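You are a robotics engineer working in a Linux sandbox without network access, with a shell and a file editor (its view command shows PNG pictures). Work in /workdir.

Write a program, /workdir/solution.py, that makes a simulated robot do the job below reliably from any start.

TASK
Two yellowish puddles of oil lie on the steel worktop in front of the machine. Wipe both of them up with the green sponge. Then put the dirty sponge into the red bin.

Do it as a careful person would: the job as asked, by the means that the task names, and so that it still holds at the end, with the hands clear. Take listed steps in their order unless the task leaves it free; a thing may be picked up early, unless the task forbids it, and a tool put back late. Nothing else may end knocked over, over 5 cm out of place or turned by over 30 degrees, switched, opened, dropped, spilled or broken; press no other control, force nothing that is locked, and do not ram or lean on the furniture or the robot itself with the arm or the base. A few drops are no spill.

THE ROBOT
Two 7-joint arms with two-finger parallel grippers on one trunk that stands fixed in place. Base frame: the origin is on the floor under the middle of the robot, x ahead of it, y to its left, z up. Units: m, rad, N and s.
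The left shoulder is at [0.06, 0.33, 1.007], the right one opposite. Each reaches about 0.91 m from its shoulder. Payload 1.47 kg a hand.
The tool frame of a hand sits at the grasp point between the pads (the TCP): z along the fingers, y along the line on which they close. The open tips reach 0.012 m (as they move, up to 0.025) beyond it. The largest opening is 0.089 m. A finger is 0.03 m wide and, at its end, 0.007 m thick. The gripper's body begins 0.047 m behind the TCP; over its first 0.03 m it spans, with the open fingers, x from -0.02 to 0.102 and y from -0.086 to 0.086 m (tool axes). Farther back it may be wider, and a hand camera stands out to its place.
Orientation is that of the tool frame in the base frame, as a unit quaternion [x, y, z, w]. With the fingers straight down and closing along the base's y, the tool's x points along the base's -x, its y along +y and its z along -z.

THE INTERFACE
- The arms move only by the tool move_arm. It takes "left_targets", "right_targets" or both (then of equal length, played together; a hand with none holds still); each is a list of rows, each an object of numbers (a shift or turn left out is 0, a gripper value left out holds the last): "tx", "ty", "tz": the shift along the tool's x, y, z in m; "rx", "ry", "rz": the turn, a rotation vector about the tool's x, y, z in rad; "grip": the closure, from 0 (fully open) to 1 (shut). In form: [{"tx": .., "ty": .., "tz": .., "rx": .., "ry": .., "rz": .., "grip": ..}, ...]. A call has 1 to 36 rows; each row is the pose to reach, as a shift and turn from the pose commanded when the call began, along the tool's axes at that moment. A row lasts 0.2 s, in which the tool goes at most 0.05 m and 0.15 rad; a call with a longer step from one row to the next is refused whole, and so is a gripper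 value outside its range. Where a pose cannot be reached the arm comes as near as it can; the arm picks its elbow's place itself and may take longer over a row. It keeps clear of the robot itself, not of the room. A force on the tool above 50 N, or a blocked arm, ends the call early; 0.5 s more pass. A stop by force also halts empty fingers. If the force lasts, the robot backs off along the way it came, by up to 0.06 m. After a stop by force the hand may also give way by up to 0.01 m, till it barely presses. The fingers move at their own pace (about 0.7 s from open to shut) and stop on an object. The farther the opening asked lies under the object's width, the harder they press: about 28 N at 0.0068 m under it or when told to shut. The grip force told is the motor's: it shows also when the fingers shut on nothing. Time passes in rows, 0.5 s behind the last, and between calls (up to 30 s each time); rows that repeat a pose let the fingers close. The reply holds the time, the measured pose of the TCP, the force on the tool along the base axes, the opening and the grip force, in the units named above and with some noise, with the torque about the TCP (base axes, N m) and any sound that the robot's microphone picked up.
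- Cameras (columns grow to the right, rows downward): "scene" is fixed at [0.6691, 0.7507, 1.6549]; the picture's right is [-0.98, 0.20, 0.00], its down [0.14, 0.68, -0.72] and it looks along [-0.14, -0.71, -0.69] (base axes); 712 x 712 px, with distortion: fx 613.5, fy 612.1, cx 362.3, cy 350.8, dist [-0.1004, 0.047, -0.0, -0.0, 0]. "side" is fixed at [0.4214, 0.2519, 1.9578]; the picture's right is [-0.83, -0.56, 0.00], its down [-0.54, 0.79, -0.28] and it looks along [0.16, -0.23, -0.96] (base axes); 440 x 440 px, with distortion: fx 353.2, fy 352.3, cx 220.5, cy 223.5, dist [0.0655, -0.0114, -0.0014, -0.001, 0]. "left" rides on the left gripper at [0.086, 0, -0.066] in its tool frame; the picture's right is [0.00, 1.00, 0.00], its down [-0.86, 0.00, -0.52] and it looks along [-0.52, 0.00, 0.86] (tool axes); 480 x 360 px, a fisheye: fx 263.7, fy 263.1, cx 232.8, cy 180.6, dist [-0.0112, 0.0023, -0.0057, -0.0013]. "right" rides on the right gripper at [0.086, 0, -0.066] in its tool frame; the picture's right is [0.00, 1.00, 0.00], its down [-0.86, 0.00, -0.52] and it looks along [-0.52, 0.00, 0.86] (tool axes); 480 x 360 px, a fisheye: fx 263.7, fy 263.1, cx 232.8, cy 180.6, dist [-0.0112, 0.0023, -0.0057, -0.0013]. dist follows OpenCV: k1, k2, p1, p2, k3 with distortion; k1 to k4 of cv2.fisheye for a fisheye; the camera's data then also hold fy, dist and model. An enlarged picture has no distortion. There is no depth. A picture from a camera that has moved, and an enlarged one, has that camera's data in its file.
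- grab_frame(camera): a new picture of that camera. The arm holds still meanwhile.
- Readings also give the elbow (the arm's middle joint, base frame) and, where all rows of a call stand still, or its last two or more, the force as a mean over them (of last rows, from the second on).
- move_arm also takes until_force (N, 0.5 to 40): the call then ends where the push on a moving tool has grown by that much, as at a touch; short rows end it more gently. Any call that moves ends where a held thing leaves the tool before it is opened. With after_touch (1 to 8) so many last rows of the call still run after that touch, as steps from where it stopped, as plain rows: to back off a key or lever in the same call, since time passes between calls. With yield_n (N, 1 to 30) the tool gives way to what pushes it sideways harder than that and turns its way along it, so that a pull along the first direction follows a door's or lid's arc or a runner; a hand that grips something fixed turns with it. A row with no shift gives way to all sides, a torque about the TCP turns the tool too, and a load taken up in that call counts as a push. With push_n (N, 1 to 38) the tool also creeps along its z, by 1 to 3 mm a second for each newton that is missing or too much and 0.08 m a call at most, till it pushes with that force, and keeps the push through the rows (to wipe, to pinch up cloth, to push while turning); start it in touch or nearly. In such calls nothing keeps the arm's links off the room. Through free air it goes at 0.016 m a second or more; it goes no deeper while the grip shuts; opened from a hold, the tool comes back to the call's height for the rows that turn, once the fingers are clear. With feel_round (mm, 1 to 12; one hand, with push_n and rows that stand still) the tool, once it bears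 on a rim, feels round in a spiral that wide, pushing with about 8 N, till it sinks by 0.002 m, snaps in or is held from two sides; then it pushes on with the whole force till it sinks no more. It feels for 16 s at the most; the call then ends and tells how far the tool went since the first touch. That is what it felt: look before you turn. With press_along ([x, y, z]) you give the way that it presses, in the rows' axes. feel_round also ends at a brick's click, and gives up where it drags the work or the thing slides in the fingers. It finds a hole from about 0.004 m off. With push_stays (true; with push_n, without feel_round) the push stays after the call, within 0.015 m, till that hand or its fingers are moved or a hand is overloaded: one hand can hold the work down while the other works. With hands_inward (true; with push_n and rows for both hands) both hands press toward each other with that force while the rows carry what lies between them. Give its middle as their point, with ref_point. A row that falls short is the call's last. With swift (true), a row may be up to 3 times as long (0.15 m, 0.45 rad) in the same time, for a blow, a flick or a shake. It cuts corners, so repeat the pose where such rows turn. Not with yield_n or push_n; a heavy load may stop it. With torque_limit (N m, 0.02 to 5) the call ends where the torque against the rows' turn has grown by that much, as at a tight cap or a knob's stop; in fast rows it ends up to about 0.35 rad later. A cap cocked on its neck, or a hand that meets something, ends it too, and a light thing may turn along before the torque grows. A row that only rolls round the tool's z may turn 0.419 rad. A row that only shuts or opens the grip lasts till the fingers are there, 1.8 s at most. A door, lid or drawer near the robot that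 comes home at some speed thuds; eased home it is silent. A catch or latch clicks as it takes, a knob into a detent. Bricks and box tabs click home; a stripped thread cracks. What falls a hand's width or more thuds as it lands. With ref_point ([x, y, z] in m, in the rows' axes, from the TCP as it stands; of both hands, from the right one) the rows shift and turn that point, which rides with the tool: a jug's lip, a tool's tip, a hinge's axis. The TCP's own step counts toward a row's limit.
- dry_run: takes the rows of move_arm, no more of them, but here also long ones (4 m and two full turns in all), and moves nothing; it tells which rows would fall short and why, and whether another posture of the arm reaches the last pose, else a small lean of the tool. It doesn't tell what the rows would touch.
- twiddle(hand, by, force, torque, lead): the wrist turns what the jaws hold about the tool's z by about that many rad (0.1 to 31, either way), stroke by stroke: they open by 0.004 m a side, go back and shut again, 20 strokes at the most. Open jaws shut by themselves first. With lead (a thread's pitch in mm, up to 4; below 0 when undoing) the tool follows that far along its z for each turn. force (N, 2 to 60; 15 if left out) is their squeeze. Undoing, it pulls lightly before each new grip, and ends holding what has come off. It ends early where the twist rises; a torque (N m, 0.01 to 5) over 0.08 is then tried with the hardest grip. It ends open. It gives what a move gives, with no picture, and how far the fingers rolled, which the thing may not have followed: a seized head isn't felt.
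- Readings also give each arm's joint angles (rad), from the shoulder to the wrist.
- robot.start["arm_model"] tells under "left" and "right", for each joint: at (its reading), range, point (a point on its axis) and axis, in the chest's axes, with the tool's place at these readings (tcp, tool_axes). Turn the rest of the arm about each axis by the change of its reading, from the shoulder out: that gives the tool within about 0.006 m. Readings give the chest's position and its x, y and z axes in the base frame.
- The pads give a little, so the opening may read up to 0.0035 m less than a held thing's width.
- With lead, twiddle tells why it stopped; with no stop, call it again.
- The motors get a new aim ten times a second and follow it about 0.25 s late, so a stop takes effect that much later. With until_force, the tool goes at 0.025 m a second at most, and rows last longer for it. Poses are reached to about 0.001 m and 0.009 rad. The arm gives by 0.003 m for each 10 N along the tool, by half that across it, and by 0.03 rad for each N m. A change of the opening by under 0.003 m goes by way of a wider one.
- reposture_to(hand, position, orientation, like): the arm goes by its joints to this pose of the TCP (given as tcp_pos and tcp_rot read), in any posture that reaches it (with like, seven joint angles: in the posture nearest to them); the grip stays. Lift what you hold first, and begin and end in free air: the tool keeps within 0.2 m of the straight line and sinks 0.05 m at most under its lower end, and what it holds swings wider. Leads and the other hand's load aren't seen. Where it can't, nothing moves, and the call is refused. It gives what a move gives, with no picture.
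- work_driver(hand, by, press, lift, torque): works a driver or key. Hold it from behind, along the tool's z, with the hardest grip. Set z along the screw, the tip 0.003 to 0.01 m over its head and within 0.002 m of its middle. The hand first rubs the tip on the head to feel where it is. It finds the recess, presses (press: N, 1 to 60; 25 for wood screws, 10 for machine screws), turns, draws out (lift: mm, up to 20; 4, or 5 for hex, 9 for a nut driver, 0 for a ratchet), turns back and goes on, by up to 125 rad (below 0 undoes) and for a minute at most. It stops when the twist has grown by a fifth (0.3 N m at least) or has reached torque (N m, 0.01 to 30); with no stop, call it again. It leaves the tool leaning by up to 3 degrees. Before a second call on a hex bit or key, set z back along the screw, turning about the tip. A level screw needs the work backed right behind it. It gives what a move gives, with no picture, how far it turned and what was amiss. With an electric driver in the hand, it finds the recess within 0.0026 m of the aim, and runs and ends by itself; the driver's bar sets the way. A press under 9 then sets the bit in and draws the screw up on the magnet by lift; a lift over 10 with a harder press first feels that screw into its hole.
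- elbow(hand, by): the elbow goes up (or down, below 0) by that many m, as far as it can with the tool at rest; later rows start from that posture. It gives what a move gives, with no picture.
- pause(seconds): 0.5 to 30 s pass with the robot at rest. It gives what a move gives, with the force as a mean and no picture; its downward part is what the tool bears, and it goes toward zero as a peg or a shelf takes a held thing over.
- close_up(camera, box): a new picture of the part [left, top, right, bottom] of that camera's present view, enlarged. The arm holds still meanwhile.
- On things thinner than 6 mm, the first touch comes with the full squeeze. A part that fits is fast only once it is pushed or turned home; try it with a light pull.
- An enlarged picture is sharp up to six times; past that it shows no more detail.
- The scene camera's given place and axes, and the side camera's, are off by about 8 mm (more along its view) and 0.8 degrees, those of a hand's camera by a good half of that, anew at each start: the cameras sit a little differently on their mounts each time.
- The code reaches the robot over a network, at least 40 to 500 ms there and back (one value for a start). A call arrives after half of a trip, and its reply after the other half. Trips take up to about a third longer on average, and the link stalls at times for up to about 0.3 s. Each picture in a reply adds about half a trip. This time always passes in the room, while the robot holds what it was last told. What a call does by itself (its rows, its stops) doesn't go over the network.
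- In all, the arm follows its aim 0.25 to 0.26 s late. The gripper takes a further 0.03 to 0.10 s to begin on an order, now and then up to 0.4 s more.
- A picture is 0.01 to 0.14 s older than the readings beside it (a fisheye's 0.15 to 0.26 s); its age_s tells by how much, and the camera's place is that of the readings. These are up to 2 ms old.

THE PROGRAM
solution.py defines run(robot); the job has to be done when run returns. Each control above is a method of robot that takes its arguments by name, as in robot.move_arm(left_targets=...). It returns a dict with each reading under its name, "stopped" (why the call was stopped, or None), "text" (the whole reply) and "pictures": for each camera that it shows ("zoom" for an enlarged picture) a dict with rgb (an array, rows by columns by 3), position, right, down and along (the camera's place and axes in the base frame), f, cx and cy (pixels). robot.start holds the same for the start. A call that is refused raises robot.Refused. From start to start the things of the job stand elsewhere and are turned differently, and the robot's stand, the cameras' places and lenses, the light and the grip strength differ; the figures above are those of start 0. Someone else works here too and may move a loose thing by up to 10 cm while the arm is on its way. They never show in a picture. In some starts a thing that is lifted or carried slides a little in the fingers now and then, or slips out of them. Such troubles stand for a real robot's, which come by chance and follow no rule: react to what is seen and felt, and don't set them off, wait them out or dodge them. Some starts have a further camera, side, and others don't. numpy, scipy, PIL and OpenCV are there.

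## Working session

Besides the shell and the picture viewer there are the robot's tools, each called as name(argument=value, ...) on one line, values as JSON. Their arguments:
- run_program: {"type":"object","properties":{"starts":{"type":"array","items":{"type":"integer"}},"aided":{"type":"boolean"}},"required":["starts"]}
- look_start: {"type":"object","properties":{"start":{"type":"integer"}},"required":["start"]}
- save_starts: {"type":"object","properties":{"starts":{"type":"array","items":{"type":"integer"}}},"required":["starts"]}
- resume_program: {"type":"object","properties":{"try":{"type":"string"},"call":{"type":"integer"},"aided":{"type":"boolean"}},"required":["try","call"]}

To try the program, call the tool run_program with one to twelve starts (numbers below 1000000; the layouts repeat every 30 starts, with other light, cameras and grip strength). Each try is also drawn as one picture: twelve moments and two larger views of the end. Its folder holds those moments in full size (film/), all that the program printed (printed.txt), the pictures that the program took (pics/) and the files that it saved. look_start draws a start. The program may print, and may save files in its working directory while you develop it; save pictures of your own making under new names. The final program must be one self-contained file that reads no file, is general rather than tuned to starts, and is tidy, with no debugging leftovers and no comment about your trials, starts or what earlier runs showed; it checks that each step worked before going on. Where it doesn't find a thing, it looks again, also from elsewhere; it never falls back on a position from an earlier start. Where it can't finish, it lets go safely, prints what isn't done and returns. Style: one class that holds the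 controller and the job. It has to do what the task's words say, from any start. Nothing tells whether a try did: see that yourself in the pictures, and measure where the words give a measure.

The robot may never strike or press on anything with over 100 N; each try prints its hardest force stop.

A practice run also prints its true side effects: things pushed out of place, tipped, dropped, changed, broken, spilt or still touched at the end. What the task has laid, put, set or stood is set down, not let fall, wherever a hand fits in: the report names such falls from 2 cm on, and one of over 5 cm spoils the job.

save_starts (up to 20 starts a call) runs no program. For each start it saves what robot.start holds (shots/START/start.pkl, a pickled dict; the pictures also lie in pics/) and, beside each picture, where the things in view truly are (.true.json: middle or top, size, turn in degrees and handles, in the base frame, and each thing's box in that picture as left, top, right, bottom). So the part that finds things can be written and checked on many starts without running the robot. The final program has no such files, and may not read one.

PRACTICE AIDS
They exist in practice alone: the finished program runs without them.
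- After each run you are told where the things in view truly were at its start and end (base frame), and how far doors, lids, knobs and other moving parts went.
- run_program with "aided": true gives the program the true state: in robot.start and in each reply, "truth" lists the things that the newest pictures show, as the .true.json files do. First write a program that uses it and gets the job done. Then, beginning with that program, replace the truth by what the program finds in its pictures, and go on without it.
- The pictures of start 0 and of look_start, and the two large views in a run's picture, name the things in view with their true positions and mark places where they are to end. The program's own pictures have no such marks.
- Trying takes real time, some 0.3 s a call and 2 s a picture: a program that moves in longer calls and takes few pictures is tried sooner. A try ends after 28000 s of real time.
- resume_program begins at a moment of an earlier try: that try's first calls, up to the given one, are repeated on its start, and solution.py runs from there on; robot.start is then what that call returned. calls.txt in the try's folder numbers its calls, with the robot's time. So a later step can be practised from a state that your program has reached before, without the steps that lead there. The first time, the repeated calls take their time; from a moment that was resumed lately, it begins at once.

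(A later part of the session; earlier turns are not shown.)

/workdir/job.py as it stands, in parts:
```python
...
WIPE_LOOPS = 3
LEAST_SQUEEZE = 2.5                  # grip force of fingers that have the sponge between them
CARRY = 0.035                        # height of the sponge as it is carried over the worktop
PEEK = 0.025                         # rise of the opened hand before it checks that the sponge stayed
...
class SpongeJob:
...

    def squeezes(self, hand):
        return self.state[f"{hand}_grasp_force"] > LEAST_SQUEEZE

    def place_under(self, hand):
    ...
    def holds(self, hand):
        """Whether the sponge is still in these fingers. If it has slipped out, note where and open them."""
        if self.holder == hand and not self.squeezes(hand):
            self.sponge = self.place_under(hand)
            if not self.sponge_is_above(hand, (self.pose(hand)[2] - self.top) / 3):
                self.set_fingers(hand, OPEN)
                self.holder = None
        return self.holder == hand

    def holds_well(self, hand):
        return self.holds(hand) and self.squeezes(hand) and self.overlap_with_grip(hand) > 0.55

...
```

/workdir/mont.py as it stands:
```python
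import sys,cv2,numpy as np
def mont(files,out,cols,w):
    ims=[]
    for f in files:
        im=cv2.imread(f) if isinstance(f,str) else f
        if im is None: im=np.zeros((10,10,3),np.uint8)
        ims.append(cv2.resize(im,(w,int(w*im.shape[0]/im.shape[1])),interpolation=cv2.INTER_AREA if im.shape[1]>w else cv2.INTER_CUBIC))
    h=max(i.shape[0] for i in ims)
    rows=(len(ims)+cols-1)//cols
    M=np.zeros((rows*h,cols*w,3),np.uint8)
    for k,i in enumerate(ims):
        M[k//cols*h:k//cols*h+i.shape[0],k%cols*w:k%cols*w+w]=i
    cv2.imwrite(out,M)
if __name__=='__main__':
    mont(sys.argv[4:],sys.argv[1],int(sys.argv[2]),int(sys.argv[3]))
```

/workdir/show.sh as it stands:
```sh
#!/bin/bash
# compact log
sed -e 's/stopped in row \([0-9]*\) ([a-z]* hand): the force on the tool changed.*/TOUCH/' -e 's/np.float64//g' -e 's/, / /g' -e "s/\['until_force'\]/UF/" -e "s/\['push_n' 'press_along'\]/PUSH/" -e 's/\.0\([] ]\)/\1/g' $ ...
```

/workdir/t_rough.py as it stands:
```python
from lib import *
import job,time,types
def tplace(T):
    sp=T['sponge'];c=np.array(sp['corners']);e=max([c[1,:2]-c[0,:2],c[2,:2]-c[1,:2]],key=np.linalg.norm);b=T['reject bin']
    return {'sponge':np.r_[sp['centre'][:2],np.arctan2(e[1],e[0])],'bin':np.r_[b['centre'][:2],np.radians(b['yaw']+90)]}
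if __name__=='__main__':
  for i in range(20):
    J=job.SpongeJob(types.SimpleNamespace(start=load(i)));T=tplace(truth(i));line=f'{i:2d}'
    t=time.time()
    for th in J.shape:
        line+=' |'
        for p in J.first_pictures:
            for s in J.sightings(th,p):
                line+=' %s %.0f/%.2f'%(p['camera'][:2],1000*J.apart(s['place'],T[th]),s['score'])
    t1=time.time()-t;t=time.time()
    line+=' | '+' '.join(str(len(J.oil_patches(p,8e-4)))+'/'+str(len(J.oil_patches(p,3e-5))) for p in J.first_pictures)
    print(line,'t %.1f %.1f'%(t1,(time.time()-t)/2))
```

```bash
cd /workdir; python3 - <<'EOF'
s=open('job.py').read()
def rep(a,b,n=1):
    global s
    assert s.count(a)==n,(a,s.count(a))
    s=s.replace(a,b)
rep("""LEAST_SQUEEZE = 2.5                  # grip force of fingers that have the sponge between them
""","""EMPTY_GRIP, FIRM_GRIP = 1.2, 2.5     # grip forces: the most of empty fingers, the least of a good hold
""")
rep('''    def squeezes(self, hand):
        return self.state[f"{hand}_grasp_force"] > LEAST_SQUEEZE
''','''    def grip_force(self, hand):
        return self.state[f"{hand}_grasp_force"]
''')
rep("if self.holder == hand and not self.squeezes(hand):","if self.holder == hand and self.grip_force(hand) < EMPTY_GRIP:")
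rep("self.holds(hand) and self.squeezes(hand) and","self.holds(hand) and self.grip_force(hand) > FIRM_GRIP and")
open('job.py','w').write(s)
EOF
awk 'length>120{print FILENAME": "FNR": "length}' job.py; grep -h "w 0.04" runs/012_*/log.txt | sed 's/.* w \(0.04[0-9]*\) \([0-9.]*\).*/\2/' | sort -n | head -30 | tr '\n' ' '; export OMP_NUM_THREADS=1; python3 mock.py "[1,2,3,13]" | cut -c1-200;  cat job.py dev.py > solution.py
```

```text
0.0 0.0 0.0 0.0 0.2 2.3 2.3 2.4 2.4 2.5 2.6 2.6 2.7 2.7 2.7 2.7 2.8 2.8 2.8 2.8 2.9 2.9 2.9 2.9 2.9 3.0 3.0 3.1 3.1 3.1 Done: the oil is wiped up and the sponge is in the bin.
1 OK  t 167 calls 53 pics 32 cpu 5 gap 0.008 binerr 0.3 ['grip left y -1.7 mm, 0 deg', 'grip right y -0.2 mm, 0 deg'] 
Done: the oil is wiped up and the sponge is in the bin.
2 OK  t 165 calls 53 pics 32 cpu 5 gap 0.010 binerr 0.5 ['grip left y 0.3 mm, 0 deg', 'grip right y -0.1 mm, 1 deg', 'release drop 0.019 in bin'] 
Done: the oil is wiped up and the sponge is in the bin.
3 OK  t 190 calls 65 pics 37 cpu 6 gap 0.007 binerr 0.1 ['grip left y -2.7 mm, 0 deg', 'grip left y 1.4 mm, 0 deg', 'grip right y 0.1 mm, 0 deg'] 
Done: the oil is wiped up and the sponge is in the bin.
13 OK  t 165 calls 53 pics 32 cpu 5 gap 0.006 binerr 0.1 ['grip left y -0.2 mm, 0 deg', 'grip right y 0.9 mm, 0 deg'] 
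```

run_program(starts=[31,32,62,122,63,93,5007,70009,123450,999994,40,79])

```text
start 31: the program ran to its end; ended at 172 s after 90 calls; force stops 0; side effects: none; picture: runs/013_start31/film.png
truly, at the start (base frame, m): sponge middle [0.806, 0.347, 0.836]; reject bin middle [0.831, -0.226, 0.882], turned 180.0 degrees
truly, at the end (base frame, m): sponge middle [0.837, -0.243, 0.84]; reject bin middle [0.831, -0.226, 0.882], turned 180.0 degrees
truly, parts that move: gauge plunger slides from 0 (shut) to 45 (open) mm: -0 at the start, -0 to -0 on the way, -0 at the end; outfeed guard slides from 0 (shut) to 380 (open) mm: 0 at the start, 0 to 0 on the way, 0 at the end; reset button slides from 0 (shut) to 4 (open) mm: -0 at the start, -0 to -0 on the way, -0 at the end; emergency stop button slides from 0 (shut) to 8 (open) mm: 0 at the start, 0 to 0 on the way, 0 at the end; cycle button slides from 0 (shut) to 4 (open) mm: -0 at the start, -0 to -0 on the way, -0 at the end; fill button slides from 0 (shut) to 4 (open) mm: -0 at the start, -0 to -0 on the way, -0 at the end; dose dial turns from 0 (shut) to 90 (open) degrees: 0 at the start, 0 to 0 on the way, 0 at the end; head up button slides from 0 (shut) to 4 (open) mm: -0 at the start, -0 to -0 on the way, -0 at the end
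Done: the oil is wiped up and the sponge is in the bin.

start 32: the program ran to its end; ended at 181 s after 90 calls; force stops 0; side effects: none; picture: runs/013_start32/film.png
truly, at the start (base frame, m): sponge middle [0.661, 0.331, 0.836]; reject bin middle [0.857, -0.267, 0.882], turned -24.0 degrees; red cap middle [0.611, 0.629, 0.83], turned -90.0 degrees; red cap middle [0.611, 0.675, 0.83], turned -90.0 degrees
truly, at the end (base frame, m): sponge middle [0.86, -0.28, 0.84]; reject bin middle [0.857, -0.267, 0.882], turned -24.0 degrees
truly, parts that move: gauge plunger slides from 0 (shut) to 45 (open) mm: -0 at the start, -0 to -0 on the way, -0 at the end; outfeed guard slides from 0 (shut) to 380 (open) mm: 0 at the start, 0 to 0 on the way, 0 at the end; reset button slides from 0 (shut) to 4 (open) mm: -0 at the start, -0 to -0 on the way, -0 at the end; cycle button slides from 0 (shut) to 4 (open) mm: -0 at the start, -0 to -0 on the way, -0 at the end; emergency stop button slides from 0 (shut) to 8 (open) mm: 0 at the start, 0 to 0 on the way, 0 at the end; fill button slides from 0 (shut) to 4 (open) mm: -0 at the start, -0 to -0 on the way, -0 at the end; dose dial turns from 0 (shut) to 90 (open) degrees: 0 at the start, 0 to 0 on the way, 0 at the end
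Done: the oil is wiped up and the sponge is in the bin.

start 62: the program ran to its end; ended at 159 s after 90 calls; force stops 0; side effects: none; picture: runs/013_start62/film.png
truly, at the start (base frame, m): sponge middle [0.661, 0.331, 0.836]; reject bin middle [0.857, -0.267, 0.882], turned -24.0 degrees
truly, at the end (base frame, m): sponge middle [0.857, -0.282, 0.84]; reject bin middle [0.857, -0.267, 0.882], turned -24.0 degrees
truly, parts that move: gauge plunger slides from 0 (shut) to 45 (open) mm: -0 at the start, -0 to -0 on the way, -0 at the end; outfeed guard slides from 0 (shut) to 380 (open) mm: 0 at the start, 0 to 0 on the way, 0 at the end; reset button slides from 0 (shut) to 4 (open) mm: -0 at the start, -0 to -0 on the way, -0 at the end; cycle button slides from 0 (shut) to 4 (open) mm: -0 at the start, -0 to -0 on the way, -0 at the end; emergency stop button slides from 0 (shut) to 8 (open) mm: 0 at the start, 0 to 0 on the way, 0 at the end; fill button slides from 0 (shut) to 4 (open) mm: -0 at the start, -0 to -0 on the way, -0 at the end; dose dial turns from 0 (shut) to 90 (open) degrees: 0 at the start, 0 to 0 on the way, 0 at the end; head up button slides from 0 (shut) to 4 (open) mm: -0 at the start, -0 to -0 on the way, -0 at the end
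Done: the oil is wiped up and the sponge is in the bin.

start 122: the program ran to its end; ended at 190 s after 90 calls; force stops 0; side effects: none; picture: runs/013_start122/film.png
truly, at the start (base frame, m): sponge middle [0.661, 0.331, 0.836]; reject bin middle [0.857, -0.267, 0.882], turned -24.0 degrees
truly, at the end (base frame, m): sponge middle [0.859, -0.282, 0.84]; reject bin middle [0.857, -0.267, 0.882], turned -24.0 degrees
truly, parts that move: gauge plunger slides from 0 (shut) to 45 (open) mm: -0 at the start, -0 to -0 on the way, -0 at the end; outfeed guard slides from 0 (shut) to 380 (open) mm: 0 at the start, 0 to 0 on the way, 0 at the end; reset button slides from 0 (shut) to 4 (open) mm: -0 at the start, -0 to -0 on the way, -0 at the end; cycle button slides from 0 (shut) to 4 (open) mm: -0 at the start, -0 to -0 on the way, -0 at the end; emergency stop button slides from 0 (shut) to 8 (open) mm: 0 at the start, 0 to 0 on the way, 0 at the end; fill button slides from 0 (shut) to 4 (open) mm: -0 at the start, -0 to -0 on the way, -0 at the end; dose dial turns from 0 (shut) to 90 (open) degrees: 0 at the start, 0 to 0 on the way, 0 at the end
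Done: the oil is wiped up and the sponge is in the bin.

start 63: the program ran to its end; ended at 208 s after 107 calls; force stops 0; side effects: none; picture: runs/013_start63/film.png
truly, at the start (base frame, m): sponge middle [0.792, 0.484, 0.836]; reject bin middle [0.853, -0.221, 0.882], turned -98.0 degrees
truly, at the end (base frame, m): sponge middle [0.858, -0.219, 0.84]; reject bin middle [0.853, -0.221, 0.882], turned -98.0 degrees
truly, parts that move: gauge plunger slides from 0 (shut) to 45 (open) mm: -0 at the start, -0 to -0 on the way, -0 at the end; outfeed guard slides from 0 (shut) to 380 (open) mm: 0 at the start, 0 to 0 on the way, 0 at the end; reset button slides from 0 (shut) to 4 (open) mm: -0 at the start, -0 to -0 on the way, -0 at the end; cycle button slides from 0 (shut) to 4 (open) mm: -0 at the start, -0 to -0 on the way, -0 at the end; emergency stop button slides from 0 (shut) to 8 (open) mm: 0 at the start, 0 to 0 on the way, 0 at the end; fill button slides from 0 (shut) to 4 (open) mm: -0 at the start, -0 to -0 on the way, -0 at the end; head up button slides from 0 (shut) to 4 (open) mm: -0 at the start, -0 to -0 on the way, -0 at the end; dose dial turns from 0 (shut) to 90 (open) degrees: 0 at the start, 0 to 0 on the way, 0 at the end
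Done: the oil is wiped up and the sponge is in the bin.

start 93: the program ran to its end; ended at 190 s after 107 calls; force stops 0; side effects: none; picture: runs/013_start93/film.png
truly, at the start (base frame, m): sponge middle [0.792, 0.484, 0.836]; reject bin middle [0.853, -0.221, 0.882], turned -98.0 degrees
truly, at the end (base frame, m): sponge middle [0.86, -0.219, 0.84]; reject bin middle [0.853, -0.221, 0.882], turned -98.0 degrees
truly, parts that move: gauge plunger slides from 0 (shut) to 45 (open) mm: -0 at the start, -0 to -0 on the way, -0 at the end; outfeed guard slides from 0 (shut) to 380 (open) mm: 0 at the start, 0 to 0 on the way, 0 at the end; reset button slides from 0 (shut) to 4 (open) mm: -0 at the start, -0 to -0 on the way, -0 at the end; cycle button slides from 0 (shut) to 4 (open) mm: -0 at the start, -0 to -0 on the way, -0 at the end; emergency stop button slides from 0 (shut) to 8 (open) mm: 0 at the start, 0 to 0 on the way, 0 at the end; fill button slides from 0 (shut) to 4 (open) mm: -0 at the start, -0 to -0 on the way, -0 at the end; dose dial turns from 0 (shut) to 90 (open) degrees: 0 at the start, 0 to 0 on the way, 0 at the end; head up button slides from 0 (shut) to 4 (open) mm: -0 at the start, -0 to -0 on the way, -0 at the end
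Done: the oil is wiped up and the sponge is in the bin.

start 5007: the program ran to its end; ended at 157 s after 90 calls; force stops 0; side effects: none; picture: runs/013_start5007/film.png
truly, at the start (base frame, m): sponge middle [0.691, 0.207, 0.836]; reject bin middle [0.637, -0.364, 0.882], turned -33.0 degrees
truly, at the end (base frame, m): sponge middle [0.65, -0.368, 0.84]; reject bin middle [0.637, -0.364, 0.882], turned -33.0 degrees; red cap middle [0.611, 0.579, 0.83], turned -90.0 degrees
truly, parts that move: gauge plunger slides from 0 (shut) to 45 (open) mm: -0 at the start, -0 to -0 on the way, -0 at the end; reset button slides from 0 (shut) to 4 (open) mm: -0 at the start, -0 to -0 on the way, -0 at the end; emergency stop button slides from 0 (shut) to 8 (open) mm: 0 at the start, 0 to 0 on the way, 0 at the end; cycle button slides from 0 (shut) to 4 (open) mm: -0 at the start, -0 to -0 on the way, -0 at the end; fill button slides from 0 (shut) to 4 (open) mm: -0 at the start, -0 to -0 on the way, -0 at the end; dose dial turns from 0 (shut) to 90 (open) degrees: 0 at the start, 0 to 0 on the way, 0 at the end
Done: the oil is wiped up and the sponge is in the bin.

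start 70009: the program ran to its end; ended at 157 s after 90 calls; force stops 0; side effects: none; picture: runs/013_start70009/film.png
truly, at the start (base frame, m): sponge middle [0.589, 0.31, 0.836]; reject bin middle [0.609, -0.258, 0.882], turned 136.0 degrees
truly, at the end (base frame, m): sponge middle [0.622, -0.265, 0.84]; reject bin middle [0.609, -0.258, 0.883], turned 136.0 degrees; red cap middle [0.561, 0.579, 0.83], turned -90.0 degrees; red cap middle [0.561, 0.625, 0.83], turned -90.0 degrees; red cap middle [0.608, 0.605, 0.83], turned -90.0 degrees
truly, parts that move: gauge plunger slides from 0 (shut) to 45 (open) mm: -0 at the start, -0 to -0 on the way, -0 at the end; reset button slides from 0 (shut) to 4 (open) mm: -0 at the start, -0 to -0 on the way, -0 at the end; cycle button slides from 0 (shut) to 4 (open) mm: -0 at the start, -0 to -0 on the way, -0 at the end; emergency stop button slides from 0 (shut) to 8 (open) mm: 0 at the start, 0 to 0 on the way, 0 at the end; fill button slides from 0 (shut) to 4 (open) mm: -0 at the start, -0 to -0 on the way, -0 at the end; dose dial turns from 0 (shut) to 90 (open) degrees: 0 at the start, 0 to 0 on the way, 0 at the end
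Done: the oil is wiped up and the sponge is in the bin.

start 123450: the program ran to its end; ended at 198 s after 90 calls; force stops 0; side effects: none; picture: runs/013_start123450/film.png
truly, at the start (base frame, m): sponge middle [0.586, 0.387, 0.836]; reject bin middle [0.756, -0.264, 0.882], turned 135.0 degrees
truly, at the end (base frame, m): sponge middle [0.768, -0.269, 0.84]; reject bin middle [0.756, -0.264, 0.882], turned 135.0 degrees; red cap middle [0.561, 0.629, 0.83], turned -90.0 degrees
truly, parts that move: gauge plunger slides from 0 (shut) to 45 (open) mm: -0 at the start, -0 to -0 on the way, -0 at the end; outfeed guard slides from 0 (shut) to 380 (open) mm: 0 at the start, 0 to 0 on the way, 0 at the end; reset button slides from 0 (shut) to 4 (open) mm: -0 at the start, -0 to -0 on the way, -0 at the end; cycle button slides from 0 (shut) to 4 (open) mm: -0 at the start, -0 to -0 on the way, -0 at the end; emergency stop button slides from 0 (shut) to 8 (open) mm: 0 at the start, 0 to 0 on the way, 0 at the end; fill button slides from 0 (shut) to 4 (open) mm: -0 at the start, -0 to -0 on the way, -0 at the end; dose dial turns from 0 (shut) to 90 (open) degrees: 0 at the start, 0 to 0 on the way, 0 at the end; head up button slides from 0 (shut) to 4 (open) mm: -0 at the start, -0 to -0 on the way, -0 at the end
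Done: the oil is wiped up and the sponge is in the bin.

start 999994: the program ran to its end; ended at 197 s after 90 calls; force stops 0; side effects: none; picture: runs/013_start999994/film.png
truly, at the start (base frame, m): sponge middle [0.793, 0.372, 0.836]; reject bin middle [0.715, -0.317, 0.882], turned 114.0 degrees; red cap middle [0.611, 0.679, 0.83], turned -90.0 degrees; red cap middle [0.611, 0.725, 0.83], turned -90.0 degrees
truly, at the end (base frame, m): sponge middle [0.723, -0.33, 0.84]; reject bin middle [0.715, -0.317, 0.882], turned 114.0 degrees
truly, parts that move: gauge plunger slides from 0 (shut) to 45 (open) mm: -0 at the start, -0 to -0 on the way, -0 at the end; outfeed guard slides from 0 (shut) to 380 (open) mm: 0 at the start, 0 to 0 on the way, 0 at the end; reset button slides from 0 (shut) to 4 (open) mm: -0 at the start, -0 to -0 on the way, -0 at the end; emergency stop button slides from 0 (shut) to 8 (open) mm: 0 at the start, 0 to 0 on the way, 0 at the end; cycle button slides from 0 (shut) to 4 (open) mm: -0 at the start, -0 to -0 on the way, -0 at the end; fill button slides from 0 (shut) to 4 (open) mm: -0 at the start, -0 to -0 on the way, -0 at the end; dose dial turns from 0 (shut) to 90 (open) degrees: 0 at the start, 0 to 0 on the way, 0 at the end; head up button slides from 0 (shut) to 4 (open) mm: -0 at the start, -0 to -0 on the way, -0 at the end
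Done: the oil is wiped up and the sponge is in the bin.

start 40: the program ran to its end; ended at 198 s after 90 calls; force stops 0; side effects: none; picture: runs/013_start40/film.png
truly, at the start (base frame, m): sponge middle [0.572, 0.332, 0.836]; reject bin middle [0.7, -0.252, 0.882], turned -70.0 degrees
truly, at the end (base frame, m): sponge middle [0.708, -0.261, 0.84]; reject bin middle [0.7, -0.252, 0.882], turned -69.0 degrees; red cap middle [0.561, 0.629, 0.83], turned -90.0 degrees
truly, parts that move: gauge plunger slides from 0 (shut) to 45 (open) mm: -0 at the start, -0 to -0 on the way, -0 at the end; outfeed guard slides from 0 (shut) to 380 (open) mm: 0 at the start, 0 to 0 on the way, 0 at the end; reset button slides from 0 (shut) to 4 (open) mm: -0 at the start, -0 to -0 on the way, -0 at the end; cycle button slides from 0 (shut) to 4 (open) mm: -0 at the start, -0 to -0 on the way, -0 at the end; emergency stop button slides from 0 (shut) to 8 (open) mm: 0 at the start, 0 to 0 on the way, 0 at the end; fill button slides from 0 (shut) to 4 (open) mm: -0 at the start, -0 to -0 on the way, -0 at the end; dose dial turns from 0 (shut) to 90 (open) degrees: 0 at the start, 0 to 0 on the way, 0 at the end
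Done: the oil is wiped up and the sponge is in the bin.

start 79: the program ran to its end; ended at 171 s after 90 calls; force stops 0; side effects: none; picture: runs/013_start79/film.png
truly, at the start (base frame, m): sponge middle [0.589, 0.31, 0.836]; reject bin middle [0.609, -0.258, 0.882], turned 136.0 degrees
truly, at the end (base frame, m): sponge middle [0.622, -0.263, 0.84]; reject bin middle [0.609, -0.258, 0.883], turned 136.0 degrees; red cap middle [0.561, 0.579, 0.83], turned -90.0 degrees; red cap middle [0.561, 0.625, 0.83], turned -90.0 degrees
truly, parts that move: gauge plunger slides from 0 (shut) to 45 (open) mm: -0 at the start, -0 to -0 on the way, -0 at the end; reset button slides from 0 (shut) to 4 (open) mm: -0 at the start, -0 to -0 on the way, -0 at the end; cycle button slides from 0 (shut) to 4 (open) mm: -0 at the start, -0 to -0 on the way, -0 at the end; emergency stop button slides from 0 (shut) to 8 (open) mm: 0 at the start, 0 to 0 on the way, 0 at the end; fill button slides from 0 (shut) to 4 (open) mm: -0 at the start, -0 to -0 on the way, -0 at the end; dose dial turns from 0 (shut) to 90 (open) degrees: 0 at the start, 0 to 0 on the way, 0 at the end
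Done: the oil is wiped up and the sponge is in the bin.
```

```bash
cd /workdir; ls runs/013_*/pics/000_side.png | wc -l; for d in runs/013_*; do echo "$d: $(grep -E 'overlap|ABOVE|IN BIN|PICK|moved True' $d/log.txt | awk '{ if($2=="overlap") printf "o%s ",$3; else if($2=="ABOVE") printf "A%s ",$5; else if ($2=="PICK") printf "P%s ",$4; else printf "%s ",$4}')"; done; for i in 40 79 70009 32 31; do echo == $i; ./show.sh 013_start$i | grep -E "SURVEY bin|PLAN"; ./show.sh 013_start$i | tail -15 | head -8; done; fs=""; for d in runs/013_*; do fs="$fs $(ls $d/pics/*zoom.png | tail -1)"; done; python3 mont.py m1.png 4 330 $fs
```

```text
12
runs/013_start122: o0.75 PTrue o0.75 A0.77 A0.65 o0.78 PTrue o0.78 A0.75 A0.48 True 
runs/013_start123450: o0.77 PTrue o0.78 A0.80 A0.67 o0.75 PTrue o0.74 A0.08 A0.41 True 
runs/013_start31: o0.72 PTrue o0.74 A0.79 A0.67 o0.75 PTrue o0.74 A0.57 A0.43 True 
runs/013_start32: o0.77 PTrue o0.77 A0.78 A0.67 o0.77 PTrue o0.75 A0.55 A0.46 True 
runs/013_start40: o0.77 PTrue o0.79 A0.80 A0.68 o0.73 PTrue o0.71 A0.14 A0.40 True 
runs/013_start5007: o0.80 PTrue o0.79 A0.82 A0.68 o0.75 PTrue o0.75 A0.27 A0.41 True 
runs/013_start62: o0.75 PTrue o0.75 A0.77 A0.65 o0.78 PTrue o0.78 A0.52 A0.45 True 
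runs/013_start63: o0.72 PFalse A0.85 A0.71 o0.82 PTrue o0.82 A0.82 A0.69 o0.76 PTrue o0.76 A0.79 A0.43 True 
runs/013_start70009: o0.80 PTrue o0.81 A0.80 A0.67 o0.75 PTrue o0.75 A0.14 A0.42 True 
runs/013_start79: o0.81 PTrue o0.82 A0.84 A0.69 o0.75 PTrue o0.74 A0.17 A0.43 True 
runs/013_start93: o0.65 PFalse A0.78 A0.66 o0.73 PTrue o0.72 A0.76 A0.64 o0.76 PTrue o0.76 A0.78 A0.44 True 
runs/013_start999994: o0.78 PTrue o0.77 A0.79 A0.67 o0.76 PTrue o0.74 A0.31 A0.42 True 
== 40
  30.1 SURVEY bin [ 0.7   -0.252  0.364]  mount [-1.5 -0.2  0.2 -3.7 -6.2 -0.9]
 123.6 PLAN [ 0.33  -0.015  0.   ] [ 0.715 -0.277  0.858 -1.206  0.118 -0.309] drop 0.000
 164.2 PICK right True top 0.8202
 168.9  move r [0.711 -0.26 0.995 -1.2 0.124 -0.313] off [3 -0 2] 0.01 F [-0.1 -0.8 -1] w 0.0471 6.1  
 168.9 overlap 0.71 pic 27 
 168.9 bin moved False 
 178  move r [0.713 -0.275 0.858 -1.209 0.115 -0.304] off [-2 2 3] 0 F [-1.5 1.1 1.8] w 0.0471 6.8 UF TOUCH
 179.5  fingers right 0.089 0.0888 0.1 [-0.4 -0.4 0.2] 
 181  move r [0.712 -0.273 0.883 -1.209 0.115 -0.304] off [-0 -1 -0] 0 F [0.2 0.4 0.9] w 0.0888 0.1  
 181 ABOVE 0.015 ratio 0.14 pic 30
== 79
  26.6 SURVEY bin [ 0.609 -0.257  0.797]  mount [-0.5 -4.6 -3.8  8.3 -0.   1.8]
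 110.7 PLAN [ 0.329 -0.014  0.   ] [ 0.631 -0.275  0.858 -0.774  0.235 -0.23 ] drop 0.000
 144.6 PICK right True top 0.8202
 147.8  move r [0.609 -0.256 0.993 -0.781 0.227 -0.228] off [-1 -2 -0] 0.01 F [-0.5 1 -0.2] w 0.0475 5.9  
 147.8 overlap 0.74 pic 27 
 147.8 bin moved False 
 155.5  move r [0.632 -0.273 0.859 -0.776 0.237 -0.232] off [1 3 4] 0 F [-1.5 0.4 1.6] w 0.0475 6.9 UF TOUCH
 156.8  fingers right 0.089 0.0888 0.1 [0.1 -0.2 0.2] 
 158.1  move r [0.627 -0.269 0.883 -0.776 0.237 -0.232] off [-1 0 -1] 0 F [0 0.3 -0.2] w 0.0888 0.1  
 158.1 ABOVE 0.015 ratio 0.17 pic 30
== 70009
  25.2 SURVEY bin [ 0.609 -0.258  0.802]  mount [ 0.7 -0.7  5.2 -3.   2.2  0.5]
 101.8 PLAN [ 0.329 -0.015  0.   ] [ 0.633 -0.274  0.858 -0.769  0.237 -0.229] drop 0.000
 133.4 PICK right True top 0.8202
 136.4  move r [0.628 -0.267 0.996 -0.765 0.24 -0.233] off [1 2 3] 0 F [0 0.6 -0.1] w 0.0466 5.7  
 136.4 overlap 0.75 pic 27 
 136.4 bin moved False 
 143.6  move r [0.633 -0.275 0.858 -0.771 0.244 -0.227] off [0 -1 3] 0.01 F [-0.7 0.4 2.6] w 0.0471 6.7 UF TOUCH
 144.8  fingers right 0.089 0.0889 0 [0.1 0 -0.6] 
 146  move r [0.632 -0.274 0.883 -0.771 0.244 -0.227] off [0 -0 -0] 0 F [-0.4 0.5 0.3] w 0.0889 0  
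 146 ABOVE 0.015 ratio 0.14 pic 30
== 32
  28.8 SURVEY bin [ 0.856 -0.268  1.143]  mount [ 1.2  6.7 -1.2  0.5  8.8 -3.9]
 115.9 PLAN [0.482 0.02  0.008] [ 0.844 -0.278  0.89  -0.236  0.349 -0.084] drop 0.022
 152.5 PICK right True top 0.8201
 156.9  move r [0.812 -0.27 1.01 -0.24 0.348 -0.089] off [-2 0 1] 0 F [-0.3 -0.9 0.3] w 0.0469 4  
 156.9 overlap 0.75 pic 27 
 156.9 bin moved False 
 164.4  move r [0.846 -0.277 0.887 -0.234 0.349 -0.084] off [2 1 -1] 0 F [0.8 0.1 0.2] w 0.0469 3.9 UF 
 165.8  fingers right 0.089 0.0889 0 [-0.6 0 0.4] 
 167.2  move r [0.84 -0.275 0.912 -0.234 0.349 -0.082] off [0 1 -0] 0 F [-0.4 0.6 0.2] w 0.0889 0.1  
 167.2 ABOVE 0.015 ratio 0.55 pic 30
== 31
  27.9 SURVEY bin [ 0.831 -0.227  1.558]  mount [  0.   -0.1 -11.7  -1.5   3.    2.3]
 110.6 PLAN [0.404 0.02  0.008] [ 0.822 -0.243  0.882 -0.012  0.259 -0.003] drop 0.014
 144.9 PICK right True top 0.8203
 148.9  move r [0.789 -0.242 1.01 -0.006 0.259 -0.003] off [0 1 -0] 0.01 F [0.7 -0.5 -0.3] w 0.0464 4.2  
 148.9 overlap 0.74 pic 27 
 148.9 bin moved False 
 156.4  move r [0.823 -0.242 0.879 -0.014 0.259 -0.006] off [1 1 0] 0 F [0.2 0.3 -0.1] w 0.0464 3.9 UF 
 157.7  fingers right 0.089 0.0883 0 [0 -0.5 -0.5] 
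 159  move r [0.816 -0.242 0.905 -0.014 0.259 -0.006] off [-0 0 0] 0 F [0.1 0.7 0.3] w 0.0883 0.1  
 159 ABOVE 0.015 ratio 0.57 pic 30
```

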